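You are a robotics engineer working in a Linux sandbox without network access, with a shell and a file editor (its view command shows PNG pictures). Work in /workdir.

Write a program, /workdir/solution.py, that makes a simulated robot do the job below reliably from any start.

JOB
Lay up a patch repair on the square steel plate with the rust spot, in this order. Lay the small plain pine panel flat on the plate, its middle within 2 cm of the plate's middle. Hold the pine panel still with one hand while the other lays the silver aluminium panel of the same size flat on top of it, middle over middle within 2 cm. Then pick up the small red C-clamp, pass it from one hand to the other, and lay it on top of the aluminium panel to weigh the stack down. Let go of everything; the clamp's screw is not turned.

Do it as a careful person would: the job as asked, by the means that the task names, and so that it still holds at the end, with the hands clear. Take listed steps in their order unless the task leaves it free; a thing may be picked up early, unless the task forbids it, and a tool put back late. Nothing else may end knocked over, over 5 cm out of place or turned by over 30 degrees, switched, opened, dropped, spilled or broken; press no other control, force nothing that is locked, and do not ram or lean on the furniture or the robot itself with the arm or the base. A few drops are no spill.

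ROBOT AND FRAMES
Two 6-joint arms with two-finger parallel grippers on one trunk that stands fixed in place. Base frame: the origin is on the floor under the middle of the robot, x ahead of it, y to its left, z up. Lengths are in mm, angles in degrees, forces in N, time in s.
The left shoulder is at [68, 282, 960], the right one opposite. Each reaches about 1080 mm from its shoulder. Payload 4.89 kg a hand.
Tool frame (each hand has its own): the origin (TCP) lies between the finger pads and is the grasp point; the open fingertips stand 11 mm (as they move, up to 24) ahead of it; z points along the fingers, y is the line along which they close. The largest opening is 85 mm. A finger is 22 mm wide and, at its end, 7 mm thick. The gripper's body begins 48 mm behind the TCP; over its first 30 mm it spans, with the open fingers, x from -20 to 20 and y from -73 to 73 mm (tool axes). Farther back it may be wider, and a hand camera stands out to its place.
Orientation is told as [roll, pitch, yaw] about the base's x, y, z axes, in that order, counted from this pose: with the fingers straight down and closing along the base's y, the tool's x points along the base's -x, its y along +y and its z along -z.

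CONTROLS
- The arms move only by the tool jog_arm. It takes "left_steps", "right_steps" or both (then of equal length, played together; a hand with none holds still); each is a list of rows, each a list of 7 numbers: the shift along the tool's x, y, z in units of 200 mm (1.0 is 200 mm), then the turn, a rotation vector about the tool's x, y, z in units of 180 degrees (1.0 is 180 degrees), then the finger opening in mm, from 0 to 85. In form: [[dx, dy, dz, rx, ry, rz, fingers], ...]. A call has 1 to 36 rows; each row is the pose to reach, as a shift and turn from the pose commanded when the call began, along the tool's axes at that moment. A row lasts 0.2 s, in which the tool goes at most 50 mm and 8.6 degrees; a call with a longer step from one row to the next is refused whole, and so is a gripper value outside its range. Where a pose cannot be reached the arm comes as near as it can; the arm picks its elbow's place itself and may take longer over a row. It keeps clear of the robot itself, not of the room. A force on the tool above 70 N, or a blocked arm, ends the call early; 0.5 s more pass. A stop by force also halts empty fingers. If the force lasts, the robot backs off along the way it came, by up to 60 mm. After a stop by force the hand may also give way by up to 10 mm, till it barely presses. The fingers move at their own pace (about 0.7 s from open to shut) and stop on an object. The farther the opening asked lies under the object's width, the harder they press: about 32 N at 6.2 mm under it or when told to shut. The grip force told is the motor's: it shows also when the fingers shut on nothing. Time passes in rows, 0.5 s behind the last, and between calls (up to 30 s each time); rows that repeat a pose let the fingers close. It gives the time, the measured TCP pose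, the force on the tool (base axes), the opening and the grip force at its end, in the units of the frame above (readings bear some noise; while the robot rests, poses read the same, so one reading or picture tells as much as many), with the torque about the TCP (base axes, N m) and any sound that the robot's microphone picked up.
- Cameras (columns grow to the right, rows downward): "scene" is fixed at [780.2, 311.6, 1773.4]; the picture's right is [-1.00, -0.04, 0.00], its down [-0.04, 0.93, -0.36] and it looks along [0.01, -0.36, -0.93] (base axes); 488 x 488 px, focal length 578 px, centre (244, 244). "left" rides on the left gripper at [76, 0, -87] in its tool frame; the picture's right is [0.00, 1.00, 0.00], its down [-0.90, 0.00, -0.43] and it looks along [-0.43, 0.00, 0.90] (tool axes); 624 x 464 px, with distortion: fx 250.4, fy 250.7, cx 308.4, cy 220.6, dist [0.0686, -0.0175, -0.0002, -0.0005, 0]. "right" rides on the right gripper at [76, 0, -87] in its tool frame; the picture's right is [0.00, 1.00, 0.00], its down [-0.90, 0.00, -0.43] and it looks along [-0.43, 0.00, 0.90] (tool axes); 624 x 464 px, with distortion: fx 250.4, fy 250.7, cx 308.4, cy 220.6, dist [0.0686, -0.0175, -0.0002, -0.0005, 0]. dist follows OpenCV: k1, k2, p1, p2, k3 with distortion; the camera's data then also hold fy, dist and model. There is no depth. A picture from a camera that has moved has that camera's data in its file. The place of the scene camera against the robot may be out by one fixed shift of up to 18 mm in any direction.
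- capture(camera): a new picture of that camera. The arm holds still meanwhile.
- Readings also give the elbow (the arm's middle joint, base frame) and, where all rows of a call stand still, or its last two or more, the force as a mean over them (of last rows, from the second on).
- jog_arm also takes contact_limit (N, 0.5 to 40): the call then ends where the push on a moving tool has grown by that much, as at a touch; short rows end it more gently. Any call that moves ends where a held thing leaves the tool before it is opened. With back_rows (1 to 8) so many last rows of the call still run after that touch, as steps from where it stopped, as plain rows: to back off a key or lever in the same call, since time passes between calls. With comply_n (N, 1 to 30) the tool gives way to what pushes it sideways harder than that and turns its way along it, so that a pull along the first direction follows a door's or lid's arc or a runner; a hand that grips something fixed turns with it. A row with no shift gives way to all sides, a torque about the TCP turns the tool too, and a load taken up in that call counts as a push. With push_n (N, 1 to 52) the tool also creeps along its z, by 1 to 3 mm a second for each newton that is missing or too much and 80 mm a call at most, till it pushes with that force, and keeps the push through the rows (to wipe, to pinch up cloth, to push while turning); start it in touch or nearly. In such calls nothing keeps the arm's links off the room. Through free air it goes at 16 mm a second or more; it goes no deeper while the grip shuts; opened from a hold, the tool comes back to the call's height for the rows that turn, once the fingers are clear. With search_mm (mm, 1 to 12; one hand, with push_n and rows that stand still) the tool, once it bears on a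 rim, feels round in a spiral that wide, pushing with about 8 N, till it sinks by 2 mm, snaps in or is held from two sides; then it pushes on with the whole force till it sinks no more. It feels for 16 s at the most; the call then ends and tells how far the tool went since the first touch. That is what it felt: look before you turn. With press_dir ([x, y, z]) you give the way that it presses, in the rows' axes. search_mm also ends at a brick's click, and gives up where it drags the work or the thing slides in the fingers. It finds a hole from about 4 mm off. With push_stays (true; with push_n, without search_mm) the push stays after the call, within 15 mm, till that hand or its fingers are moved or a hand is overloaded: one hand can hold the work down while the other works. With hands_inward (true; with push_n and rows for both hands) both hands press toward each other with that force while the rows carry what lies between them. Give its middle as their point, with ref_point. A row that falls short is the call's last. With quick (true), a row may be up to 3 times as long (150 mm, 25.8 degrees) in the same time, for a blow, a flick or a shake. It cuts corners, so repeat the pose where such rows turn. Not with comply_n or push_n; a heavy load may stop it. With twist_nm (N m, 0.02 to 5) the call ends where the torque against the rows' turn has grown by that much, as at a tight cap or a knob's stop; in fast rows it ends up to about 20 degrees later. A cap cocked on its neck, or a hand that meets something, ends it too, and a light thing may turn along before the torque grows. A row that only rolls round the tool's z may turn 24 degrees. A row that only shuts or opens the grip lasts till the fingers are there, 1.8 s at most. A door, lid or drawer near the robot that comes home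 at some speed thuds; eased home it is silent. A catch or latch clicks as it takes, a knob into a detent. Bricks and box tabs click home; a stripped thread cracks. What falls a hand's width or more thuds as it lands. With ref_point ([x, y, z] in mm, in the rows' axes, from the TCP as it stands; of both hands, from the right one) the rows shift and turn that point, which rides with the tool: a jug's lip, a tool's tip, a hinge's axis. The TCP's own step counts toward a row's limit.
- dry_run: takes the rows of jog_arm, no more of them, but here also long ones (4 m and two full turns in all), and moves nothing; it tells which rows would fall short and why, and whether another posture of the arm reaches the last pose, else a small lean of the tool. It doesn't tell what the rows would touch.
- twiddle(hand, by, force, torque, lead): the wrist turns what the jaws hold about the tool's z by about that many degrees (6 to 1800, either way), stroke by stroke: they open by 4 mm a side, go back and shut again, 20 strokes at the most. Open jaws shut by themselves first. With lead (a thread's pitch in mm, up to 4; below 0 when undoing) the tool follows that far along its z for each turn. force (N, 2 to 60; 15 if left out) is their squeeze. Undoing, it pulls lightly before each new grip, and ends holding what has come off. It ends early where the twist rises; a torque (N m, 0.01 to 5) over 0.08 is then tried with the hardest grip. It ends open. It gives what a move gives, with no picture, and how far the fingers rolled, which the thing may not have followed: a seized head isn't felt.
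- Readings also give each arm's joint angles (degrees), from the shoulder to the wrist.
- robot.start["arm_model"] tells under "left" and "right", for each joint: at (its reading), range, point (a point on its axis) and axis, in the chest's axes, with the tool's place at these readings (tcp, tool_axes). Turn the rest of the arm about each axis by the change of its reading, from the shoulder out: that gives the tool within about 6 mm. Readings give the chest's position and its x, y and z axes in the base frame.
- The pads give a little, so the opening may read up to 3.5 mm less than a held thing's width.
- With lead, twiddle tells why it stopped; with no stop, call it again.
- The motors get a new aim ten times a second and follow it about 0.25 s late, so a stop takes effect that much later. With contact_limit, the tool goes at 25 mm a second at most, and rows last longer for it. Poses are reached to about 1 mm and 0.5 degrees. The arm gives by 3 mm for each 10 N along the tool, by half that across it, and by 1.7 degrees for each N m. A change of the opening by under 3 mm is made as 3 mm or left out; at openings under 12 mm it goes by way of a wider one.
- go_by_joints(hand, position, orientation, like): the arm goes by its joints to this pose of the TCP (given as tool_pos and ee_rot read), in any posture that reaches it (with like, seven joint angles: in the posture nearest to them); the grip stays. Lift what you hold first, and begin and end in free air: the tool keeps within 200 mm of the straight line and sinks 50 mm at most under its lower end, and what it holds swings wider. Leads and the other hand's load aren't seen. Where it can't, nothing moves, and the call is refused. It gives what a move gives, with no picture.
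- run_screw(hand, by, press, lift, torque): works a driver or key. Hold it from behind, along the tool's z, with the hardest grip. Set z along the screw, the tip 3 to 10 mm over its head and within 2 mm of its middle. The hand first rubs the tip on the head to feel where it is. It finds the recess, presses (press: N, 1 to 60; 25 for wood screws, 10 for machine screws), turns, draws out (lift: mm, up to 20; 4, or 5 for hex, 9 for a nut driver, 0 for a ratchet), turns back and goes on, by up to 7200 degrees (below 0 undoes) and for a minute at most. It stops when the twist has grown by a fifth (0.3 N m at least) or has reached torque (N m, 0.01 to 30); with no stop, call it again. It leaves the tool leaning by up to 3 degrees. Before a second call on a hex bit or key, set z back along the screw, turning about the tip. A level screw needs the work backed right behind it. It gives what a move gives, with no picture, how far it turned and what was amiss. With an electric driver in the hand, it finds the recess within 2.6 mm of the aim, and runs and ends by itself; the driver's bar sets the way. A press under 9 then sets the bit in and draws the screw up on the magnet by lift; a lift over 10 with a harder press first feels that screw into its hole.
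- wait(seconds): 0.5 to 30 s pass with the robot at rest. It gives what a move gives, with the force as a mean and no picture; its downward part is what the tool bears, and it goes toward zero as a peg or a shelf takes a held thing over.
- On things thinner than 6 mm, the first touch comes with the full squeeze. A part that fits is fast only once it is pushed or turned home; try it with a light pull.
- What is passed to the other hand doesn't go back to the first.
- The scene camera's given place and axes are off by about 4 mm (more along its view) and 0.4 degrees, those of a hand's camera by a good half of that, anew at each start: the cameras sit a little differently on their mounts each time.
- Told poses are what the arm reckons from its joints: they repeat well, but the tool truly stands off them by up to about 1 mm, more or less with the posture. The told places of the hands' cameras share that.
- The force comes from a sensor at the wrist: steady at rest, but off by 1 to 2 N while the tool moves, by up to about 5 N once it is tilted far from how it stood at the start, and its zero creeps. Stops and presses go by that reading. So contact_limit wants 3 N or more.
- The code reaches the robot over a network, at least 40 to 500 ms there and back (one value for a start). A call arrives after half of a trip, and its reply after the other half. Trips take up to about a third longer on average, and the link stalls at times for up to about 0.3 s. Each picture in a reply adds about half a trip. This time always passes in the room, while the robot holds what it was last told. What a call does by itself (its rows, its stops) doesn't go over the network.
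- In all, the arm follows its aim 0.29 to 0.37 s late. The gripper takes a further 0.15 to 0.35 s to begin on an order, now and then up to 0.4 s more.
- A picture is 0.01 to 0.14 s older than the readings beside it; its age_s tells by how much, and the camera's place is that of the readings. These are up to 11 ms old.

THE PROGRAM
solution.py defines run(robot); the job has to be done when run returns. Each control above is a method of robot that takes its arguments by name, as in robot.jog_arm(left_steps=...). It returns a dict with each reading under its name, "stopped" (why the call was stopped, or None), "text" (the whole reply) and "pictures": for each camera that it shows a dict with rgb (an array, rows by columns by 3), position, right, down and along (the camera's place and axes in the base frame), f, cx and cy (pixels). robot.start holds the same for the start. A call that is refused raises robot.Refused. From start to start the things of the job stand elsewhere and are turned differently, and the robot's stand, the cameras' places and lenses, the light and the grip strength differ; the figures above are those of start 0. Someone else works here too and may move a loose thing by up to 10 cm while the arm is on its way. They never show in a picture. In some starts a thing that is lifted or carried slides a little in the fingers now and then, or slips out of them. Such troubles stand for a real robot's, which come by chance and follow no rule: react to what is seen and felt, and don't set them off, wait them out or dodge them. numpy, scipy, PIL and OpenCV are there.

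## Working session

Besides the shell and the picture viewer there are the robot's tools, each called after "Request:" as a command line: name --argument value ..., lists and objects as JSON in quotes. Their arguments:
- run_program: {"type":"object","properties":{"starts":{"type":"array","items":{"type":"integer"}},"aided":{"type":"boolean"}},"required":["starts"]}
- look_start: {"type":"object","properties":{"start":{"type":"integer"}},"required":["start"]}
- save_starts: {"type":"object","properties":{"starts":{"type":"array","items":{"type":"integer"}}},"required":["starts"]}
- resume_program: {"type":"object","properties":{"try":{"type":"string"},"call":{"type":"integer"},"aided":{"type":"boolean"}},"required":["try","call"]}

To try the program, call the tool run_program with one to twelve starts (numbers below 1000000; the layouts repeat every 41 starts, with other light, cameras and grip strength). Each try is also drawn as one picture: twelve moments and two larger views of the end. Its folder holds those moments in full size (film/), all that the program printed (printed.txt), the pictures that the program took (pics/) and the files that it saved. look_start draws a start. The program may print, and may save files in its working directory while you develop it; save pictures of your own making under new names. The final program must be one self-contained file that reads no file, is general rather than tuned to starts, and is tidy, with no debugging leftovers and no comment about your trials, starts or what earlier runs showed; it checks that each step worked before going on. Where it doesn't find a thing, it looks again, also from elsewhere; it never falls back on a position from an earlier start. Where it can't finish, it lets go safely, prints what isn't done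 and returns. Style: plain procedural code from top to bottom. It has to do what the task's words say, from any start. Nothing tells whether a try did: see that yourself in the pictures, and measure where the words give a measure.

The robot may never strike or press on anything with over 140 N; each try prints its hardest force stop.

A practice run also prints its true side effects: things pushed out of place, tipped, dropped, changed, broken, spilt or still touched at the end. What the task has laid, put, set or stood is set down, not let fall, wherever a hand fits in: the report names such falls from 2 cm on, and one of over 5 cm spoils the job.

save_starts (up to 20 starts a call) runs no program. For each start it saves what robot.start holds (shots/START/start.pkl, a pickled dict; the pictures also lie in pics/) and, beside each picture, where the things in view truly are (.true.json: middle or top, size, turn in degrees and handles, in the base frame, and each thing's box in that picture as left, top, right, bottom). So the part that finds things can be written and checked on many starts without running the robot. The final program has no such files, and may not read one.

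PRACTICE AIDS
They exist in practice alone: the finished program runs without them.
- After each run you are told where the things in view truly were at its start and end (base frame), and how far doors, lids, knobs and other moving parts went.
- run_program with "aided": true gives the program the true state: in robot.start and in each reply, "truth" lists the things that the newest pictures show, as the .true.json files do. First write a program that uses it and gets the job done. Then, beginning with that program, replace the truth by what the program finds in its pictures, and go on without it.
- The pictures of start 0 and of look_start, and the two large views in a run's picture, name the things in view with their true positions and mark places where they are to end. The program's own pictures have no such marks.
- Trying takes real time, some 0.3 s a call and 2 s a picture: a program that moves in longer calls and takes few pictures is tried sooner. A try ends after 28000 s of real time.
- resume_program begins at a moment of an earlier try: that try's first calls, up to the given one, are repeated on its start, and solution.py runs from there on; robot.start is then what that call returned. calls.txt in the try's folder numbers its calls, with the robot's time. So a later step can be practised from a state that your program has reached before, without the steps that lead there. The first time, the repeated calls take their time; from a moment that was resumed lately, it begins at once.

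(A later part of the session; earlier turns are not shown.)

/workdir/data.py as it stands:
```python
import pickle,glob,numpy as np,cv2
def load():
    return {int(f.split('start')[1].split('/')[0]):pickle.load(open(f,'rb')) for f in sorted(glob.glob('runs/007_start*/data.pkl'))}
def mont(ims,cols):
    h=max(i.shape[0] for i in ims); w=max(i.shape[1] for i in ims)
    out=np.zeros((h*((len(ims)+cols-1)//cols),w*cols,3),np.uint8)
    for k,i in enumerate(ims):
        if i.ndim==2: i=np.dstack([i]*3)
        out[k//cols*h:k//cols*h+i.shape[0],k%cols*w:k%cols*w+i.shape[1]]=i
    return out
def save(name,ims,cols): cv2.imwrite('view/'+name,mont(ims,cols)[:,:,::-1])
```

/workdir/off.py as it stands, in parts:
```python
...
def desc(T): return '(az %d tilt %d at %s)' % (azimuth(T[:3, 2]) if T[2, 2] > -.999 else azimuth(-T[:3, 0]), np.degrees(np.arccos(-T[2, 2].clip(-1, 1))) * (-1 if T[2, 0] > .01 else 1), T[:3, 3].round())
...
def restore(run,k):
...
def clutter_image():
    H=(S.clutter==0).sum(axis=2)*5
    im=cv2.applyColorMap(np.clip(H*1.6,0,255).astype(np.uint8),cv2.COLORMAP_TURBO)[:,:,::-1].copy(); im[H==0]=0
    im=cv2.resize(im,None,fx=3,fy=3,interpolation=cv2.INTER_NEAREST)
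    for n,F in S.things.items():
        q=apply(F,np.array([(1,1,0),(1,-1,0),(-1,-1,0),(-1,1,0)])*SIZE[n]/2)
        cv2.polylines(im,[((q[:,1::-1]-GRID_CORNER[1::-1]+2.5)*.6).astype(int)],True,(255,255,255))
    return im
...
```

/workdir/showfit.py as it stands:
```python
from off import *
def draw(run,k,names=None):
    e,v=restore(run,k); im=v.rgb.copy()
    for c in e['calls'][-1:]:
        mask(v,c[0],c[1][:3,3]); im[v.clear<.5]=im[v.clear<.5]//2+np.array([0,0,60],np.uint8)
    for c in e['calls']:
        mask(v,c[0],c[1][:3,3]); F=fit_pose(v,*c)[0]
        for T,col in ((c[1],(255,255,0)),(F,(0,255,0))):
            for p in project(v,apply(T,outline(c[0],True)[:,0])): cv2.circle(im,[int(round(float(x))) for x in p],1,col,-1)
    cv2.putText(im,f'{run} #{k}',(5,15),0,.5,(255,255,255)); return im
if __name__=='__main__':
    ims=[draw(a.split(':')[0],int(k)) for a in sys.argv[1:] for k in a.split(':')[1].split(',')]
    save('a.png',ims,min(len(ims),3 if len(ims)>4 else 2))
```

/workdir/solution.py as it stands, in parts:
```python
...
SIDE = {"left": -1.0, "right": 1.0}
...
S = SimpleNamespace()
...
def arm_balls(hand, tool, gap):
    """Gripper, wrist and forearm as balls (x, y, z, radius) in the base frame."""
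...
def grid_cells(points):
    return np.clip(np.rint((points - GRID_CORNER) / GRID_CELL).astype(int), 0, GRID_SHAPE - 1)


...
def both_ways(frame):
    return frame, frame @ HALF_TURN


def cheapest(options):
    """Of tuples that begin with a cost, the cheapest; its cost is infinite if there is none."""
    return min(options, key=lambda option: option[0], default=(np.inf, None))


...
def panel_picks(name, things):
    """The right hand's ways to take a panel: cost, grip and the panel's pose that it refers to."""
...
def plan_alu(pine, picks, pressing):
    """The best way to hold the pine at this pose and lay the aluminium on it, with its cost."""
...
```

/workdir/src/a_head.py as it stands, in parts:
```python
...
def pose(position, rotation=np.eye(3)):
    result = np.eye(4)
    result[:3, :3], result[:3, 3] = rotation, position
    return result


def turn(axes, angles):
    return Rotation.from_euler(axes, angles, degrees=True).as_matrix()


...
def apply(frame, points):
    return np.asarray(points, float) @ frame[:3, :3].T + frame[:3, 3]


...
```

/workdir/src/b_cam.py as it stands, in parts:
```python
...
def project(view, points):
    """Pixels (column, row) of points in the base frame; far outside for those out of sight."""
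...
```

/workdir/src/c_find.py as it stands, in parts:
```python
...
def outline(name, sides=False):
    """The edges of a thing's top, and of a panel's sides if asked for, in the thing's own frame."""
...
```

Request:
run_program --starts '[1,5]' --aided true

```text
start 1: the program ran to its end; ended at 299 s after 121 calls; force stops 0; side effects: none; picture: runs/010_start1/film.png
truly, at the start (base frame, mm): pine cleat middle [826.0, -146.0, 820.0], turned 0.0 degrees; hitch plate middle [831.0, 3.0, 816.0], turned 58.0 degrees; aluminium spacer middle [929.0, -263.0, 820.0], turned 0.0 degrees; C-clamp middle [798.0, 263.0, 818.0], turned -161.0 degrees; pipe coupling middle [825.0, 380.0, 832.0], turned -107.0 degrees; screw assortment box middle [955.0, 174.0, 855.0], turned 8.0 degrees
truly, at the end (base frame, mm): pine cleat middle [776.0, -86.0, 820.0], turned -23.0 degrees; hitch plate middle [831.0, 3.0, 816.0], turned 58.0 degrees; aluminium spacer middle [929.0, -263.0, 820.0], turned 0.0 degrees; C-clamp middle [798.0, 263.0, 818.0], turned -161.0 degrees; pipe coupling middle [825.0, 380.0, 832.0], turned -107.0 degrees; screw assortment box middle [955.0, 174.0, 855.0], turned 8.0 degrees
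truly, parts that move: soldering station switch turns from 0 (shut) to 50 (open) degrees: -0 at the start, -0 to -0 on the way, -0 at the end; grinding wheel turns from 0 (shut) to 360 (open) degrees: 0 at the start, 0 to 0 on the way, 0 at the end; grey stone grinder switch turns from 0 (shut) to 50 (open) degrees: -0 at the start, -0 to -0 on the way, -0 at the end
0/0 
  in right (az 176 tilt -10 at [ 757. -118.  834.]) off [-0.2  0.1 -0. ] t 118
  #27 right fit4 pine  fit 0.64 sh 0.94 moved 1.8/0.2 err [ 0.2 -1.3 -1.8] yaw 0.1 tilt 0/0 
  closed right pine  56.0 38.2 [-1.  -0.1  0.8]
   STOP 124 stopped in row 6 (right hand): the held thing left the tool; the commanded pose is now the measured one 85.1 46.4
  release right [ 0.   0.  54.8] [-0.2  0.4  0.1] other [ 0.   0.5 -0.9]
Trying again: the pine panel slipped out of the right hand.
  #28 right fit24 steel fit 0.64 sh 0.73 moved 0.0/0.0 err [ 0.1 -1.5  0. ] yaw 0.2 tilt 0/0 
  #29 left fit24 clamp fit 0.68 sh 1.00 moved 0.5/0.0 err [-0.3 -1.1  0. ] yaw -0.5 tilt 0/0 
  #30 right fit24 alumi fit 0.67 sh 1.00 moved 0.0/0.3 err [ 0.5 -1.6  0. ] yaw 0.4 tilt 0/0 
  #31 right fit24 pine  fit 0.30 sh 1.00 moved 9.3/16.1 err [11.2 26.4 12. ] yaw 0.6 tilt 0/0 
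  #32 right fit24 pine  fit 0.70 sh 1.00 moved 0.2/0.0 err [ 1.  -1.4  0. ] yaw -0.3 tilt 0/0 
plan_pine cost inf 21s
Trying again: the pine panel is out of reach.
  #33 right fit24 steel fit 0.68 sh 0.95 moved 0.2/0.0 err [ 0.3 -1.6  0. ] yaw 0.2 tilt 0/0 
  #34 left fit24 clamp fit 0.68 sh 1.00 moved 0.4/0.0 err [ 0.1 -0.9  0. ] yaw -0.5 tilt 0/0 
  #35 right fit24 alumi fit 0.66 sh 1.00 moved 0.4/0.0 err [ 0.9 -1.6  0. ] yaw 0.4 tilt 0/0 
  #36 right fit24 pine  fit 0.70 sh 1.00 moved 0.4/0.0 err [ 1.2 -1.   0. ] yaw -0.3 tilt 0/0 
plan_pine cost inf 28s
Trying again: the pine panel is out of reach.
  #37 right fit24 steel fit 0.68 sh 0.95 moved 0.6/0.3 err [ 0.7 -1.   0. ] yaw 0.5 tilt 0/0 
  #38 left fit24 clamp fit 0.68 sh 1.00 moved 0.3/0.3 err [-0.  -1.2  0. ] yaw -0.8 tilt 0/0 
  #39 right fit24 alumi fit 0.68 sh 1.00 moved 0.3/0.0 err [ 0.7 -1.4  0. ] yaw 0.4 tilt 0/0 
  #40 right fit24 pine  fit 0.70 sh 1.00 moved 0.3/0.0 err [ 1.3 -1.3  0. ] yaw -0.3 tilt 0/0 
plan_pine cost inf 23s
Trying again: the pine panel is out of reach.
  #41 right fit24 steel fit 0.67 sh 0.95 moved 0.6/0.3 err [ 0.3 -1.6  0. ] yaw 0.2 tilt 0/0 
  #42 left fit24 clamp fit 0.69 sh 1.00 moved 0.0/0.0 err [-0.  -1.2  0. ] yaw -0.8 tilt 0/0 
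  #43 right fit24 alumi fit 0.67 sh 1.00 moved 0.2/0.0 err [ 0.7 -1.2  0. ] yaw 0.4 tilt 0/0 
  #44 right fit24 pine  fit 0.70 sh 1.00 moved 0.4/0.0 err [ 0.9 -1.1  0. ] yaw -0.3 tilt 0/0 
plan_pine cost inf 25s
Trying again: the pine panel is out of reach.
Not done: the pine panel isn't laid.
Not done: the aluminium panel isn't laid.
Not done: the clamp isn't laid.
END t 299 cpu 128 pics 45

start 5: the program ran to its end; ended at 457 s after 211 calls; force stops 0; side effects: none; picture: runs/010_start5/film.png
truly, at the start (base frame, mm): pine cleat middle [873.0, -198.0, 820.0], turned 0.0 degrees; hitch plate middle [1029.0, -84.0, 816.0], turned 94.0 degrees; aluminium spacer middle [743.0, -411.0, 820.0], turned 0.0 degrees; C-clamp middle [801.0, 202.0, 818.0], turned 0.0 degrees; pipe coupling middle [825.0, 330.0, 832.0], turned -107.0 degrees; screw assortment box middle [955.0, 124.0, 855.0], turned 8.0 degrees
truly, at the end (base frame, mm): pine cleat middle [1025.0, -88.0, 832.0], turned 52.0 degrees; hitch plate middle [1029.0, -84.0, 816.0], turned 94.0 degrees; aluminium spacer middle [850.0, -319.0, 820.0], turned 53.0 degrees; C-clamp middle [801.0, 202.0, 818.0], turned 0.0 degrees; pipe coupling middle [825.0, 330.0, 832.0], turned -107.0 degrees; shade cloth roll middle [935.0, 580.0, 1023.0], turned 5.0 degrees
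truly, parts that move: soldering station switch turns from 0 (shut) to 50 (open) degrees: -0 at the start, -0 to -0 on the way, -0 at the end; grinding wheel turns from 0 (shut) to 360 (open) degrees: 0 at the start, 0 to 0 on the way, 0 at the end; grey stone grinder switch turns from 0 (shut) to 50 (open) degrees: -0 at the start, -0 to -0 on the way, -0 at the end
.4 1.7 0.3] yaw -0.4 tilt 0/0
  in right (az 50 tilt -40 at [1027. -110.  874.]) off [-1.   1.1 -0.4] t 309
  release right [-1.6  0.6 -0.2] [ 1.  -0.8 -1.4] other [-0.4 -3.2  7.3]
  #42 right fit24 alumi fit 0.56 sh 1.00 moved 3.7/1.3 err [-0.6 -0.6  0. ] yaw -0.2 tilt 0/0 
  #43 right fit24 pine  fit 0.42 sh 0.70 moved 19.1/1.9 err [-16.1   1.9   0. ] yaw 0.5 tilt 0/0 
  #44 right fit24 pine  fit 0.45 sh 0.65 moved 17.1/0.6 err [-11.3   0.2   0. ] yaw -0.6 tilt 0/0 
The aluminium panel doesn't lie well on the pine panel.
  #45 right fit12 alumi fit 0.61 sh 1.00 moved 2.6/0.6 err [0.8 1.6 0. ] yaw 0.4 tilt 0/0 
  in right (az 52 tilt -40 at [1025. -108.  866.]) off [0.2 0.6 0.2] t 350
  #46 right fit4 alumi fit 0.64 sh 0.97 moved 0.9/0.2 err [ 0.9  1.6 -0.9] yaw 0.2 tilt 0/0 
  closed right alumi 56.0 33.9 [ 0.8 -1.1  0.4]
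  #47 left fit12 pine  fit 0.64 sh 1.00 moved 12.8/0.6 err [1.5 0.4 0. ] yaw -0.0 tilt 0/0 
Trying again: something was in the left hand's way.
  #48 right SEAT alumi fit 0.66 sh 0.82 moved 2.1/0.9 err [ 0.9  1.1 -2.2] yaw -0.4 tilt 0/1 | before 0.68 err [ 0.9  1.1 -0.1] yaw -0.4 tilt 0/0
  in right (az 52 tilt -39 at [ 839. -294.  842.]) off [0.6 0.3 0.4] t 380
  release right [ 1.  -0.1  0.1] [ 1.2 -0.6 -2.5] other [ 1.1 -0.8 -0.4]
  #49 right fit24 steel fit 0.66 sh 0.98 moved 0.2/0.3 err [-0.4 -0.7  0. ] yaw -0.5 tilt 0/0 
  #50 left fit24 clamp fit 0.70 sh 1.00 moved 0.0/0.0 err [0.7 0.8 0. ] yaw -0.4 tilt 0/0 
  #51 right fit24 alumi fit 0.66 sh 1.00 moved 1.4/0.0 err [-0.3 -0.4  0. ] yaw -0.3 tilt 0/0 
  #52 right fit24 pine  fit 0.56 sh 1.00 moved 2.6/0.3 err [-1.1  0.2  0. ] yaw 0.3 tilt 0/0 
  #53 right fit12 alumi fit 0.58 sh 1.00 moved 1.7/0.2 err [-0.3 -2.1  0. ] yaw -0.5 tilt 0/0 
  in right (az 52 tilt 40 at [ 839. -297.  834.]) off [-0.3 -0.1 -0.2] t 418
  #54 right fit4 alumi fit 0.61 sh 0.84 moved 3.6/1.1 err [ 2.1  0.2 -1.5] yaw -1.6 tilt 0/0 
  closed right alumi 56.0 33.8 [ 1.8 -0.6  0.2]
  #55 left fit12 pine  fit 0.65 sh 1.00 moved 2.7/0.2 err [1.5 0.6 0. ] yaw 0.1 tilt 0/0 
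Trying again: something was in the left hand's way.
  #56 right SEAT alumi fit 0.60 sh 0.69 moved 3.4/0.2 err [ 1.9  1.  -1.8] yaw -0.5 tilt 0/0 | before 0.60 err [-0.1 -1.6 -0.9] yaw -0.5 tilt 0/0
  in right (az 52 tilt 39 at [ 839. -334.  842.]) off [-0.4  0.4 -0.1] t 447
  release right [-0.2 -0.1 -0.2] [ 0.8 -0.9 -2.4] other [ 0.9 -0.6 -0.2]
Not done: the aluminium panel isn't laid.
Not done: the clamp isn't laid.
END t 457 cpu 38 pics 57
```

```bash
cd /workdir && sed -n 7,32p runs/010_start1/printed.txt | cut -c1-170; echo; sed -n 7,62p runs/010_start5/printed.txt | cut -c1-170
```

```text
plan_pine cost 0.8 1s
  #13 right fit12 pine  fit 0.64 sh 1.00 moved 0.9/0.2 err [ 0.1 -0.9  0. ] yaw -0.0 tilt 0/0 
  in right (az 179 tilt -9 at [ 828. -147.  834.]) off [-0.4  0.4 -0.3] t 57
  #14 right fit4 pine  fit 0.64 sh 0.95 moved 1.4/0.4 err [ 0.7 -0.6 -1.2] yaw 0.3 tilt 0/0 
  closed right pine  56.0 36.8 [0.1 0.7 0.4]
   STOP 61 stopped in row 1 (right hand): the held thing left the tool; the commanded pose is now the measured one 85.1 46.4
  release right [ 0.   0.  41.6] [-1.1  0.9 -0.6] other [0.1 0.1 0.2]
Trying again: the pine panel slipped out of the right hand.
  #15 right fit24 steel fit 0.68 sh 0.95 moved 0.2/0.0 err [ 0.1 -1.5  0. ] yaw 0.2 tilt 0/0 
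  #16 left fit24 clamp fit 0.68 sh 1.00 moved 0.7/0.6 err [ 0.  -1.4  0. ] yaw -0.2 tilt 0/0 
  #17 right fit24 alumi fit 0.67 sh 1.00 moved 0.6/0.3 err [ 0.7 -1.4  0. ] yaw 0.4 tilt 0/0 
  #18 right fit24 pine  fit 0.65 sh 1.00 moved 3.2/3.5 err [-0.8 -1.5  0. ] yaw 0.5 tilt 0/0 
plan_pine cost 0.8 1s
  #19 right fit12 pine  fit 0.63 sh 1.00 moved 1.1/0.2 err [-0.2 -0.6  0. ] yaw 0.4 tilt 0/0 
  in right (az -178 tilt -9 at [ 828. -146.  834.]) off [-0.1 -0.2  0.4] t 88
  #20 right fit4 pine  fit 0.14 sh 0.93 moved 5.6/0.9 err [ 75.4 -30.5   2.5] yaw 3.4 tilt 0/0 
Trying again: the pine panel moved as the hand came.
  #21 right fit24 steel fit 0.68 sh 0.95 moved 0.0/0.0 err [ 0.1 -1.5  0. ] yaw 0.2 tilt 0/0 
  #22 left fit24 clamp fit 0.68 sh 1.00 moved 0.0/0.3 err [ 0.  -1.4  0. ] yaw -0.5 tilt 0/0 
  #23 right fit24 alumi fit 0.67 sh 1.00 moved 0.3/0.3 err [ 0.5 -1.6  0. ] yaw 0.1 tilt 0/0 
  #24 right fit24 pine  fit 0.31 sh 1.00 moved 34.0/4.8 err [46.7 -4.6  0. ] yaw -0.5 tilt 0/0 
  #25 right fit24 pine  fit 0.67 sh 1.00 moved 0.7/0.3 err [ 0.4 -1.7  0. ] yaw -0.1 tilt 0/0 
plan_pine cost 0.8 1s
  #26 right fit12 pine  fit 0.64 sh 1.00 moved 0.6/0.0 err [-0.  -1.3  0. ] yaw -0.1 tilt 0/0 
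  in right (az 176 tilt -10 at [ 757. -118.  834.]) off [-0.2  0.1 -0. ] t 118
  #27 right fit4 pine  fit 0.64 sh 0.94 moved 1.8/0.2 err [ 0.2 -1.3 -1.8] yaw 0.1 tilt 0/0 

plan_pine cost 18.4 5s
  #13 right fit12 pine  fit 0.54 sh 1.00 moved 1.3/0.2 err [-1.5  0.   0. ] yaw -0.0 tilt 0/0 
  in right (az 0 tilt 40 at [ 866. -198.  834.]) off [-0.1  0.4 -0.2] t 66
  #14 right fit4 pine  fit 0.63 sh 0.75 moved 3.5/0.6 err [ 1.5 -0.1 -1.8] yaw 0.5 tilt 0/0 
  closed right pine  56.0 32.1 [ 1.1 -0.5  0.3]
  #15 right SEAT pine  fit 0.59 sh 0.73 moved 8.9/2.2 err [ 3.   4.  -2.4] yaw 0.2 tilt 1/2 | before 0.13 err [-1.3 -1.2  3.4] yaw 0.2 tilt 1/0
  #15 right fit12 steel fit 0.64 sh 0.64 moved 0.8/0.6 err [ 0.5 -1.2  0. ] yaw 0.2 tilt 0/0 
  in right (az 50 tilt 37 at [1022.  -94.  860.]) off [ 0.1  0.1 -0.3] t 79
  release right [ 0.5 -0.  -2.1] [ 0.2 -0.7  0.6] other [ 0.2 -0.7 -0.2]
  #16 right fit24 pine  fit 0.55 sh 1.00 moved 5.6/0.3 err [-1.2 -0.4 -0. ] yaw 0.2 tilt 0/0 
  #17 right fit12 alumi fit 0.58 sh 1.00 moved 1.0/0.2 err [-1.1 -0.3  0. ] yaw 0.0 tilt 0/0 
  in right (az 0 tilt 40 at [ 724. -411.  834.]) off [-0.2 -0.4  0.9] t 99
  #18 right fit4 alumi fit 0.59 sh 0.90 moved 4.5/0.0 err [ 2.9  0.2 -2. ] yaw 0.0 tilt 0/0 
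  closed right alumi 56.0 34.9 [ 1.6 -1.7  0.2]
  #19 left fit12 pine  fit 0.65 sh 1.00 moved 2.6/0.4 err [ 1.4  0.1 -0. ] yaw -0.1 tilt 0/0 
  in left (az -20 tilt 59 at [1010.  -43.  865.]) off [-0.1 -0.4  0. ] t 114
  pressed [-0.  -0.4 -2.2] [-1.7 -2.9  8.5]
  #20 right SEAT alumi fit 0.58 sh 0.68 moved 4.0/0.2 err [ 1.5  1.8 -1.8] yaw -0.2 tilt 0/0 | before 0.44 err [-0.7 -0.8  0.2] yaw -0.2 tilt 0/0
  in right (az 49 tilt 39 at [1025. -114.  877.]) off [-0.6  0.2 -1.2] t 129
  release right [-0.7  0.   5.7] [ 1.5 -0.5 -0.7] other [-1.6 -2.9  8.1]
  #21 right fit24 alumi fit 0.55 sh 1.00 moved 3.9/0.3 err [-0.8 -0.4 -0. ] yaw -0.5 tilt 0/0 
  #22 right fit24 pine  fit 0.42 sh 0.70 moved 17.7/0.6 err [-15.3   1.8  -0. ] yaw -0.5 tilt 0/0 
  #23 right fit24 pine  fit 0.44 sh 0.65 moved 17.6/0.3 err [-10.7   0.4   0. ] yaw -0.3 tilt 0/0 
The aluminium panel doesn't lie well on the pine panel.
  #24 right fit12 alumi fit 0.61 sh 1.00 moved 2.7/0.6 err [ 1.   1.7 -0. ] yaw 0.1 tilt 0/0 
  in right (az 50 tilt -39 at [1026. -111.  866.]) off [0.2 0.3 0.3] t 167
  #25 right fit4 alumi fit 0.66 sh 0.98 moved 0.7/0.2 err [ 1.2  1.8 -0.6] yaw 0.3 tilt 0/0 
  closed right alumi 56.0 33.8 [ 0.7 -0.5 -0.1]
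  #26 left fit12 pine  fit 0.63 sh 1.00 moved 12.6/0.2 err [1.9 0.6 0. ] yaw -0.5 tilt 0/0 
Trying again: something was in the left hand's way.
  #27 right SEAT alumi fit 0.71 sh 0.82 moved 1.9/0.2 err [ 0.9  2.1 -2.2] yaw -0.0 tilt 0/0 | before 0.72 err [ 0.9  2.1 -0.3] yaw -0.0 tilt 0/0
  in right (az 49 tilt -39 at [ 839. -293.  843.]) off [0.9 0.2 1.6] t 198
  release right [ 0.5 -0.2 -0.2] [ 1.  -0.4 -3.1] other [ 0.  -0.6 -0.3]
  #28 right fit24 steel fit 0.63 sh 0.88 moved 2.1/1.0 err [-1.4 -0.5  0. ] yaw -0.8 tilt 0/0 
  #29 left fit24 clamp fit 0.69 sh 1.00 moved 0.2/0.0 err [0.5 0.8 0. ] yaw -0.4 tilt 0/0 
  #30 right fit24 alumi fit 0.66 sh 1.00 moved 1.8/0.3 err [0.2 0.4 0. ] yaw 0.2 tilt 0/0 
  #31 right fit24 pine  fit 0.54 sh 1.00 moved 2.4/0.0 err [-0.5  0.6  0. ] yaw -0.5 tilt 0/0 
  #32 right fit12 alumi fit 0.68 sh 1.00 moved 2.1/0.0 err [1.4 2.2 0. ] yaw 0.2 tilt 0/0 
  in right (az 50 tilt -39 at [ 839. -293.  834.]) off [-0.1 -0.  -0.2] t 238
  #33 right fit4 alumi fit 0.73 sh 0.98 moved 1.4/0.0 err [ 1.5  2.3 -1.4] yaw 0.2 tilt 0/0 
  closed right alumi 56.0 34.1 [ 1.3 -0.2 -0.2]
   STOP 242 stopped in row 5 (right hand): the held thing left the tool; the commanded pose is now the measured one 85.1 46.4
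  release right [ 0.   0.  37.4] [ 0.9 -0.9 -1.3] other [ 0.7 -0.4 -0.2]
Trying again: the aluminium panel slipped out of the right hand.
  #34 right fit24 steel fit 0.66 sh 0.98 moved 0.9/0.6 err [-0.6 -0.7  0. ] yaw -0.1 tilt 0/0 
  #35 left fit24 clamp fit 0.69 sh 1.00 moved 0.2/0.0 err [0.7 0.8 0. ] yaw -0.4 tilt 0/0 
  #36 right fit24 alumi fit 0.66 sh 1.00 moved 1.9/0.0 err [-0.4 -0.2  0. ] yaw 0.2 tilt 0/0 
  #37 right fit24 pine  fit 0.59 sh 1.00 moved 1.1/0.3 err [0.5 0.1 0. ] yaw -0.8 tilt 0/0 
  #38 right fit12 alumi fit 0.69 sh 1.00 moved 2.3/0.0 err [0.7 1.8 0. ] yaw 0.2 tilt 0/0 
  in right (az 50 tilt -39 at [ 839. -293.  834.]) off [0.3 0.4 0.1] t 280
  #39 right fit4 alumi fit 0.73 sh 0.98 moved 1.4/0.0 err [ 0.8  1.7 -1.4] yaw 0.2 tilt 0/0 
  closed right alumi 56.0 34.2 [1.5 0.  0.9]
  #40 left fit12 pine  fit 0.64 sh 1.00 moved 1.5/0.4 err [1.8 0.6 0. ] yaw -0.5 tilt 0/0 
  in left (az -19 tilt 59 at [1009.  -42.  865.]) off [ 0.3 -0.2  0.6] t 295
  pressed [-0.3 -0.2 -2.2] [-0.6 -2.6  7.6]
  #41 right SEAT alumi fit 0.62 sh 0.82 moved 1.6/1.3 err [ 1.5  1.9 -1.3] yaw -0.4 tilt 0/1 | before 0.64 err [1.4 1.7 0.3] yaw -0.4 tilt 0/0
```

```bash
cd /workdir && python3 showfit.py 010_start5:19,20,21,55,41,15; grep -n "" runs/010_start5/calls.txt | sed -n '188,200p'; ls runs/010_start5/film
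```

```text
188:188 408.8 s jog_arm
189:189 409.0 s capture
190:190 412.6 s jog_arm
191:191 412.8 s capture
192:192 414.1 s jog_arm
193:193 418.2 s jog_arm
194:194 418.4 s capture
195:195 420.3 s jog_arm
196:196 422.2 s jog_arm
197:197 423.6 s jog_arm
198:198 428.0 s jog_arm
199:199 428.2 s capture
200:200 429.5 s jog_arm
00_0s.png
01_23s.png
02_51s.png
03_73s.png
04_95s.png
05_124s.png
06_155s.png
07_202s.png
08_252s.png
09_295s.png
10_369s.png
11_457s.png
```

View /workdir/view/a.png

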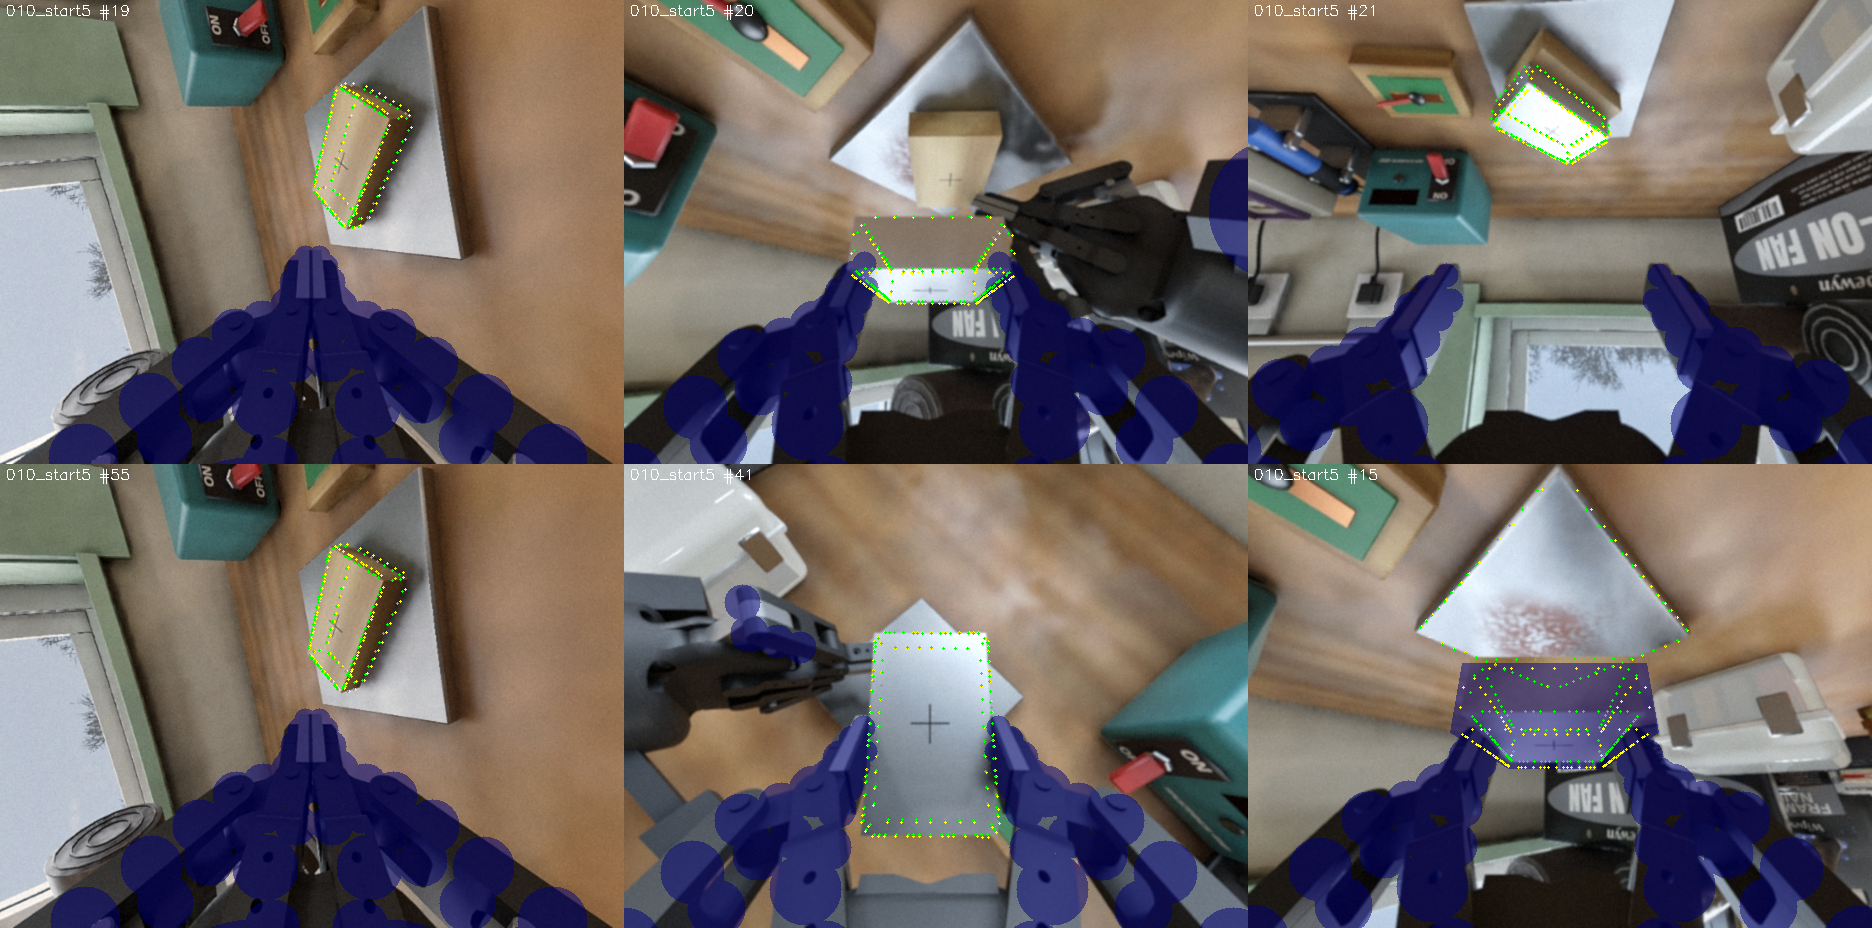

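```bash
cd /workdir && cat > t3.py <<'E'
from off import *
ims=[]
for run,k,box in (('010_start5',41,(230,150,400,250)),('010_start5',14,(190,180,420,320)),('010_start1',14,(230,150,400,250)),('010_start5',18,(190,180,420,320))):
    e,v=restore(run,k); n=e['calls'][0][0]; t=e['truth'][n]; F=pose(t['centre'],turn('z',t['yaw'])); x0,y0,x1,y1=box; z=900/(x1-x0)
    im=cv2.resize(v.rgb[y0:y1,x0:x1],None,fx=z,fy=z,interpolation=cv2.INTER_CUBIC)
    for p in project(v,apply(F,outline(n,True)[:,0])): cv2.circle(im,((p-[x0,y0]+.5)*z-.5).round().astype(int).tolist(),2,(0,255,0),-1)
    ims.append(im)
save('a.png',ims,2)
E
python3 t3.py
```

```text
(no output)
```

View /workdir/view/a.png

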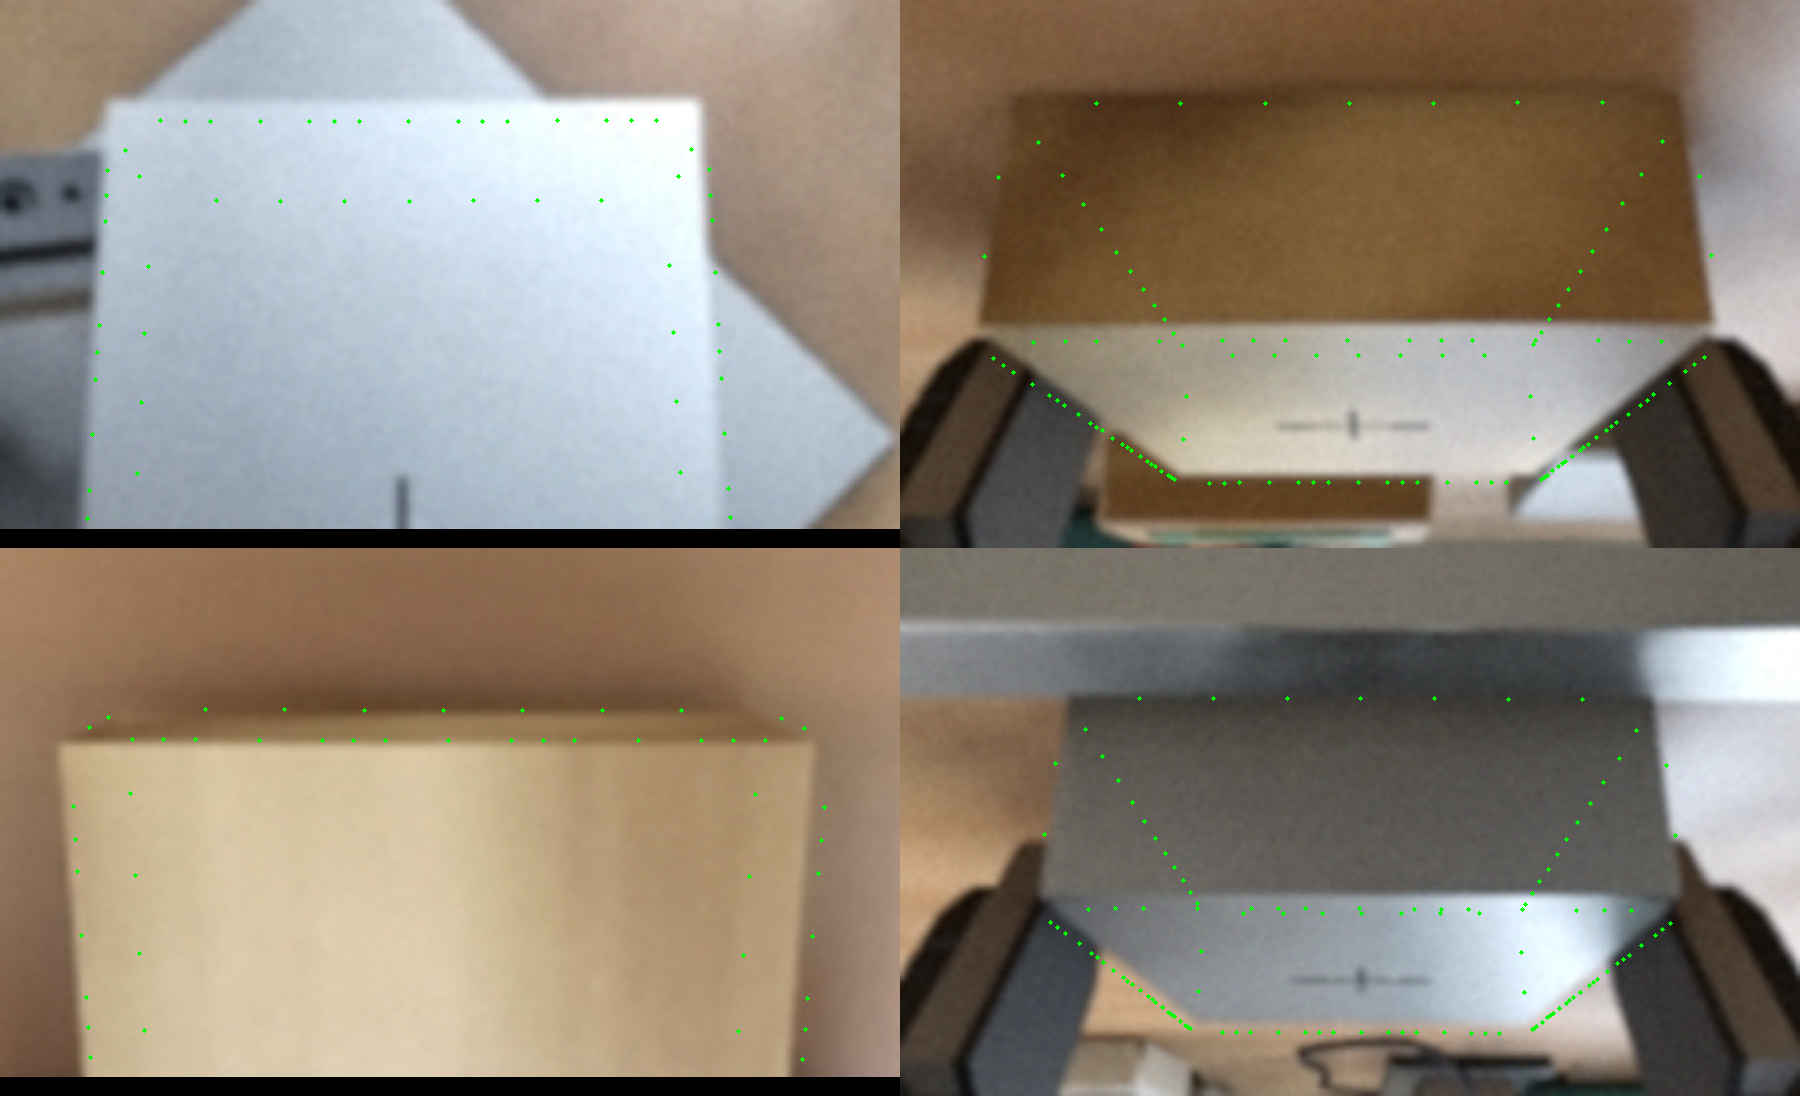

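```bash
cd /workdir && grep capture runs/010_start5/calls.txt | sed -n '21p;56p'; cat > dev_resume.py <<'E'
import pickle
def run(robot):
    S.robot,S.reading=robot,robot.start
    S.shoulder={h:np.array([60,-420*SIDE[h],960.]) for h in SIDE}
    print(robot.start['text'][:900])
E
cat src/*.py dev_resume.py > solution.py
```

```text
62 123.8 s capture
199 428.2 s capture
```

Request:
resume_program --try "010_start5" --call 65 --aided true

```text
start 5: the program ran to its end; ended at 131 s after 0 calls; force stops 0; side effects: blank is still touched; blank is still touched; picture: runs/011_start5/film.png
truly, at the start (base frame, mm): pine cleat middle [873.0, -198.0, 820.0], turned 0.0 degrees; hitch plate middle [1029.0, -84.0, 816.0], turned 94.0 degrees; aluminium spacer middle [743.0, -411.0, 820.0], turned 0.0 degrees; C-clamp middle [801.0, 202.0, 818.0], turned 0.0 degrees; pipe coupling middle [825.0, 330.0, 832.0], turned -107.0 degrees; screw assortment box middle [955.0, 124.0, 855.0], turned 8.0 degrees
truly, at the end (base frame, mm): pine cleat middle [1027.0, -89.0, 832.0], turned 50.0 degrees; hitch plate middle [1029.0, -84.0, 816.0], turned 94.0 degrees; aluminium spacer middle [1037.0, -99.0, 855.0], turned 50.0 degrees; C-clamp middle [801.0, 202.0, 818.0], turned 0.0 degrees; terminal board middle [1030.0, -220.0, 824.0], turned -90.0 degrees; soldering station switch middle [1110.0, -234.0, 853.0], turned to -0.0 degrees (shut 0.0, open 50.0); screw assortment box middle [955.0, 124.0, 855.0], turned 8.0 degrees; soldering station middle [1160.0, -305.0, 860.0], turned 0.0 degrees; soldering iron middle [1145.0, -366.0, 860.0], turned -90.0 degrees; soldering iron lead middle [1134.0, -406.0, 818.0]; box middle [1140.0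, 320.0, 905.0], turned -90.0 degrees; drill battery A middle [1025.0, -520.0, 838.0], turned -90.0 degrees; pipe coupling middle [825.0, 330.0, 832.0], turned -107.0 degrees
truly, parts that move: soldering station switch turns from 0 (shut) to 50 (open) degrees: -0 at the start, -0 to -0 on the way, -0 at the end; grinding wheel turns from 0 (shut) to 360 (open) degrees: 0 at the start, 0 to 0 on the way, 0 at the end
t: 131.0
left_tool_pos: [1010.0, -43.4, 858.3]
left_ee_rot: [-59.5, 0.0, 69.9]
left_force: [-1.6, -2.9, 8.1]
left_still pressing with: 8
left_wrist_torque: [0.21, -0.05, 0.51]
left_finger_gap: 0.0
left_grasp_force: 29.4
left_joint angles: [18.4, 80.8, 0.0, 29.0, 169.3, 88.6, 89.1]
left_elbow: [456.1, 280.9, 1027.9]
right_tool_pos: [1024.2, -114.0, 875.0]
right_ee_rot: [0.0, -39.8, 49.9]
right_force: [1.5, -0.5, -0.7]
right_wrist_torque: [0.17, 0.12, 0.08]
right_finger_gap: 56.0
right_grasp_force: 34.4
right_joint angles: [3.5, 72.0, 0.0, 29.9, 131.7, 62.4, -38.9]
right_elbow: [462.9, -387.8, 1091.1]
right joints allow a turn about the tool's z of: [210.0, -130.0]
chest position: [-0.2, 0.1, 960.2]
chest axes: [[1.0, 0.0, 0.0002], [0.0, 1.0, 0.0], [-0.0002, 0.0, 1.0]]
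stopped in row 5 (right hand): the force on the tool changed by as much as was asked; the commanded pose now lies on the r
```

Request:
resume_program --try "010_start5" --call 201 --aided true

```text
start 5: the program ran to its end; ended at 432 s after 0 calls; force stops 0; side effects: blank is still touched; picture: runs/012_start5/film.png
truly, at the start (base frame, mm): pine cleat middle [873.0, -198.0, 820.0], turned 0.0 degrees; hitch plate middle [1029.0, -84.0, 816.0], turned 94.0 degrees; aluminium spacer middle [743.0, -411.0, 820.0], turned 0.0 degrees; C-clamp middle [801.0, 202.0, 818.0], turned 0.0 degrees; pipe coupling middle [825.0, 330.0, 832.0], turned -107.0 degrees; screw assortment box middle [955.0, 124.0, 855.0], turned 8.0 degrees
truly, at the end (base frame, mm): pine cleat middle [1025.0, -88.0, 832.0], turned 52.0 degrees; hitch plate middle [1029.0, -84.0, 816.0], turned 94.0 degrees; aluminium spacer middle [830.0, -306.0, 888.0], turned 53.0 degrees; C-clamp middle [801.0, 202.0, 818.0], turned 0.0 degrees; screw assortment box middle [955.0, 124.0, 855.0], turned 8.0 degrees; terminal board middle [1030.0, -220.0, 824.0], turned -90.0 degrees; soldering station switch middle [1110.0, -234.0, 853.0], turned to -0.0 degrees (shut 0.0, open 50.0); soldering iron middle [1145.0, -366.0, 860.0], turned -90.0 degrees; drill battery A middle [1025.0, -520.0, 838.0], turned -90.0 degrees; soldering station middle [1160.0, -305.0, 860.0], turned 0.0 degrees; soldering iron lead middle [1134.0, -406.0, 818.0]; box middle [1140.0, 320.0, 905.0], turned -90.0 degrees; pipe coupling middle [825.0, 330.0, 832.0], turned -107.0 degrees
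truly, parts that move: soldering station switch turns from 0 (shut) to 50 (open) degrees: -0 at the start, -0 to -0 on the way, -0 at the end
t: 431.8
left_tool_pos: [1005.1, -42.4, 860.9]
left_ee_rot: [-58.9, -0.2, 72.1]
left_force: [-0.5, -3.2, 1.9]
left_wrist_torque: [0.29, 0.17, 0.44]
left_finger_gap: 0.0
left_grasp_force: 30.1
left_joint angles: [19.0, 79.4, 0.0, 31.1, 169.4, 91.0, 90.4]
left_elbow: [453.1, 276.9, 1037.9]
right_tool_pos: [819.1, -320.2, 916.6]
right_ee_rot: [0.5, -39.8, 52.3]
right_force: [1.2, -0.3, -3.6]
right_wrist_torque: [0.07, 0.21, 0.06]
right_finger_gap: 56.0
right_grasp_force: 33.3
right_joint angles: [-13.7, 35.2, 0.0, 91.9, 145.3, 54.0, -60.2]
right_elbow: [299.9, -470.8, 1307.1]
left joints allow a turn about the tool's z of: [260.0, -80.0]
chest position: [0.1, 0.1, 960.2]
chest axes: [[1.0, 0.0, -0.0001], [0.0, 1.0, 0.0], [0.0001, 0.0, 1.0]]
```

```bash
cd /workdir && cat > dev_resume.py <<'E'
def run(robot):
    t=robot.start['text']; print(t[t.index('chest axes'):][:900])
E
cat src/*.py dev_resume.py > solution.py; cat > t1.py <<'E'
from off import *
e,v=restore('010_start5',53)
picks = panel_picks(ALU, S.things)
cost, plan = cheapest(plan_alu(pine, picks, pressing) for pine in both_ways(S.things[PINE]) for pressing in (False, True))
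T=plan.pine@plan.holder; print(cost,desc(T)); b=arm_balls('left',T,0); c=S.clutter[tuple(grid_cells(b[:,:3]).T)]-b[:,3]; k=np.argsort(c)[:3]; print(c[k],b[k],len(b),k)
e,v=restore('010_start5',55); print(desc(S.aim['left']))
save('a.png',[clutter_image()],1)
E
python3 t1.py
```

```text
16.15257455125837 (az -17 tilt 59 at [1004.  -42.  860.])
[29.5 31.  31.3] [[939.3  28.6 903.2  12. ]
 [927.8  32.2 910.4  12. ]
 [916.4  35.9 917.7  12. ]] 90 [55 56 57]
(az -17 tilt 58 at [962. -29. 911.])
```

Request:
resume_program --try "010_start5" --call 201 --aided true

```text
start 5: the program ran to its end; ended at 432 s after 0 calls; force stops 0; side effects: blank is still touched; picture: runs/013_start5/film.png
truly, at the start (base frame, mm): pine cleat middle [873.0, -198.0, 820.0], turned 0.0 degrees; hitch plate middle [1029.0, -84.0, 816.0], turned 94.0 degrees; aluminium spacer middle [743.0, -411.0, 820.0], turned 0.0 degrees; C-clamp middle [801.0, 202.0, 818.0], turned 0.0 degrees; pipe coupling middle [825.0, 330.0, 832.0], turned -107.0 degrees; screw assortment box middle [955.0, 124.0, 855.0], turned 8.0 degrees
truly, at the end (base frame, mm): pine cleat middle [1025.0, -88.0, 832.0], turned 52.0 degrees; hitch plate middle [1029.0, -84.0, 816.0], turned 94.0 degrees; aluminium spacer middle [830.0, -306.0, 888.0], turned 53.0 degrees; C-clamp middle [801.0, 202.0, 818.0], turned 0.0 degrees; screw assortment box middle [955.0, 124.0, 855.0], turned 8.0 degrees; terminal board middle [1030.0, -220.0, 824.0], turned -90.0 degrees; soldering station switch middle [1110.0, -234.0, 853.0], turned to -0.0 degrees (shut 0.0, open 50.0); soldering iron middle [1145.0, -366.0, 860.0], turned -90.0 degrees; drill battery A middle [1025.0, -520.0, 838.0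], turned -90.0 degrees; soldering station middle [1160.0, -305.0, 860.0], turned 0.0 degrees; soldering iron lead middle [1134.0, -406.0, 818.0]; box middle [1140.0, 320.0, 905.0], turned -90.0 degrees; pipe coupling middle [825.0, 330.0, 832.0], turned -107.0 degrees
truly, parts that move: soldering station switch turns from 0 (shut) to 50 (open) degrees: -0 at the start, -0 to -0 on the way, -0 at the end
chest axes: [[1.0, 0.0, -0.0001], [0.0, 1.0, 0.0], [0.0001, 0.0, 1.0]]
```

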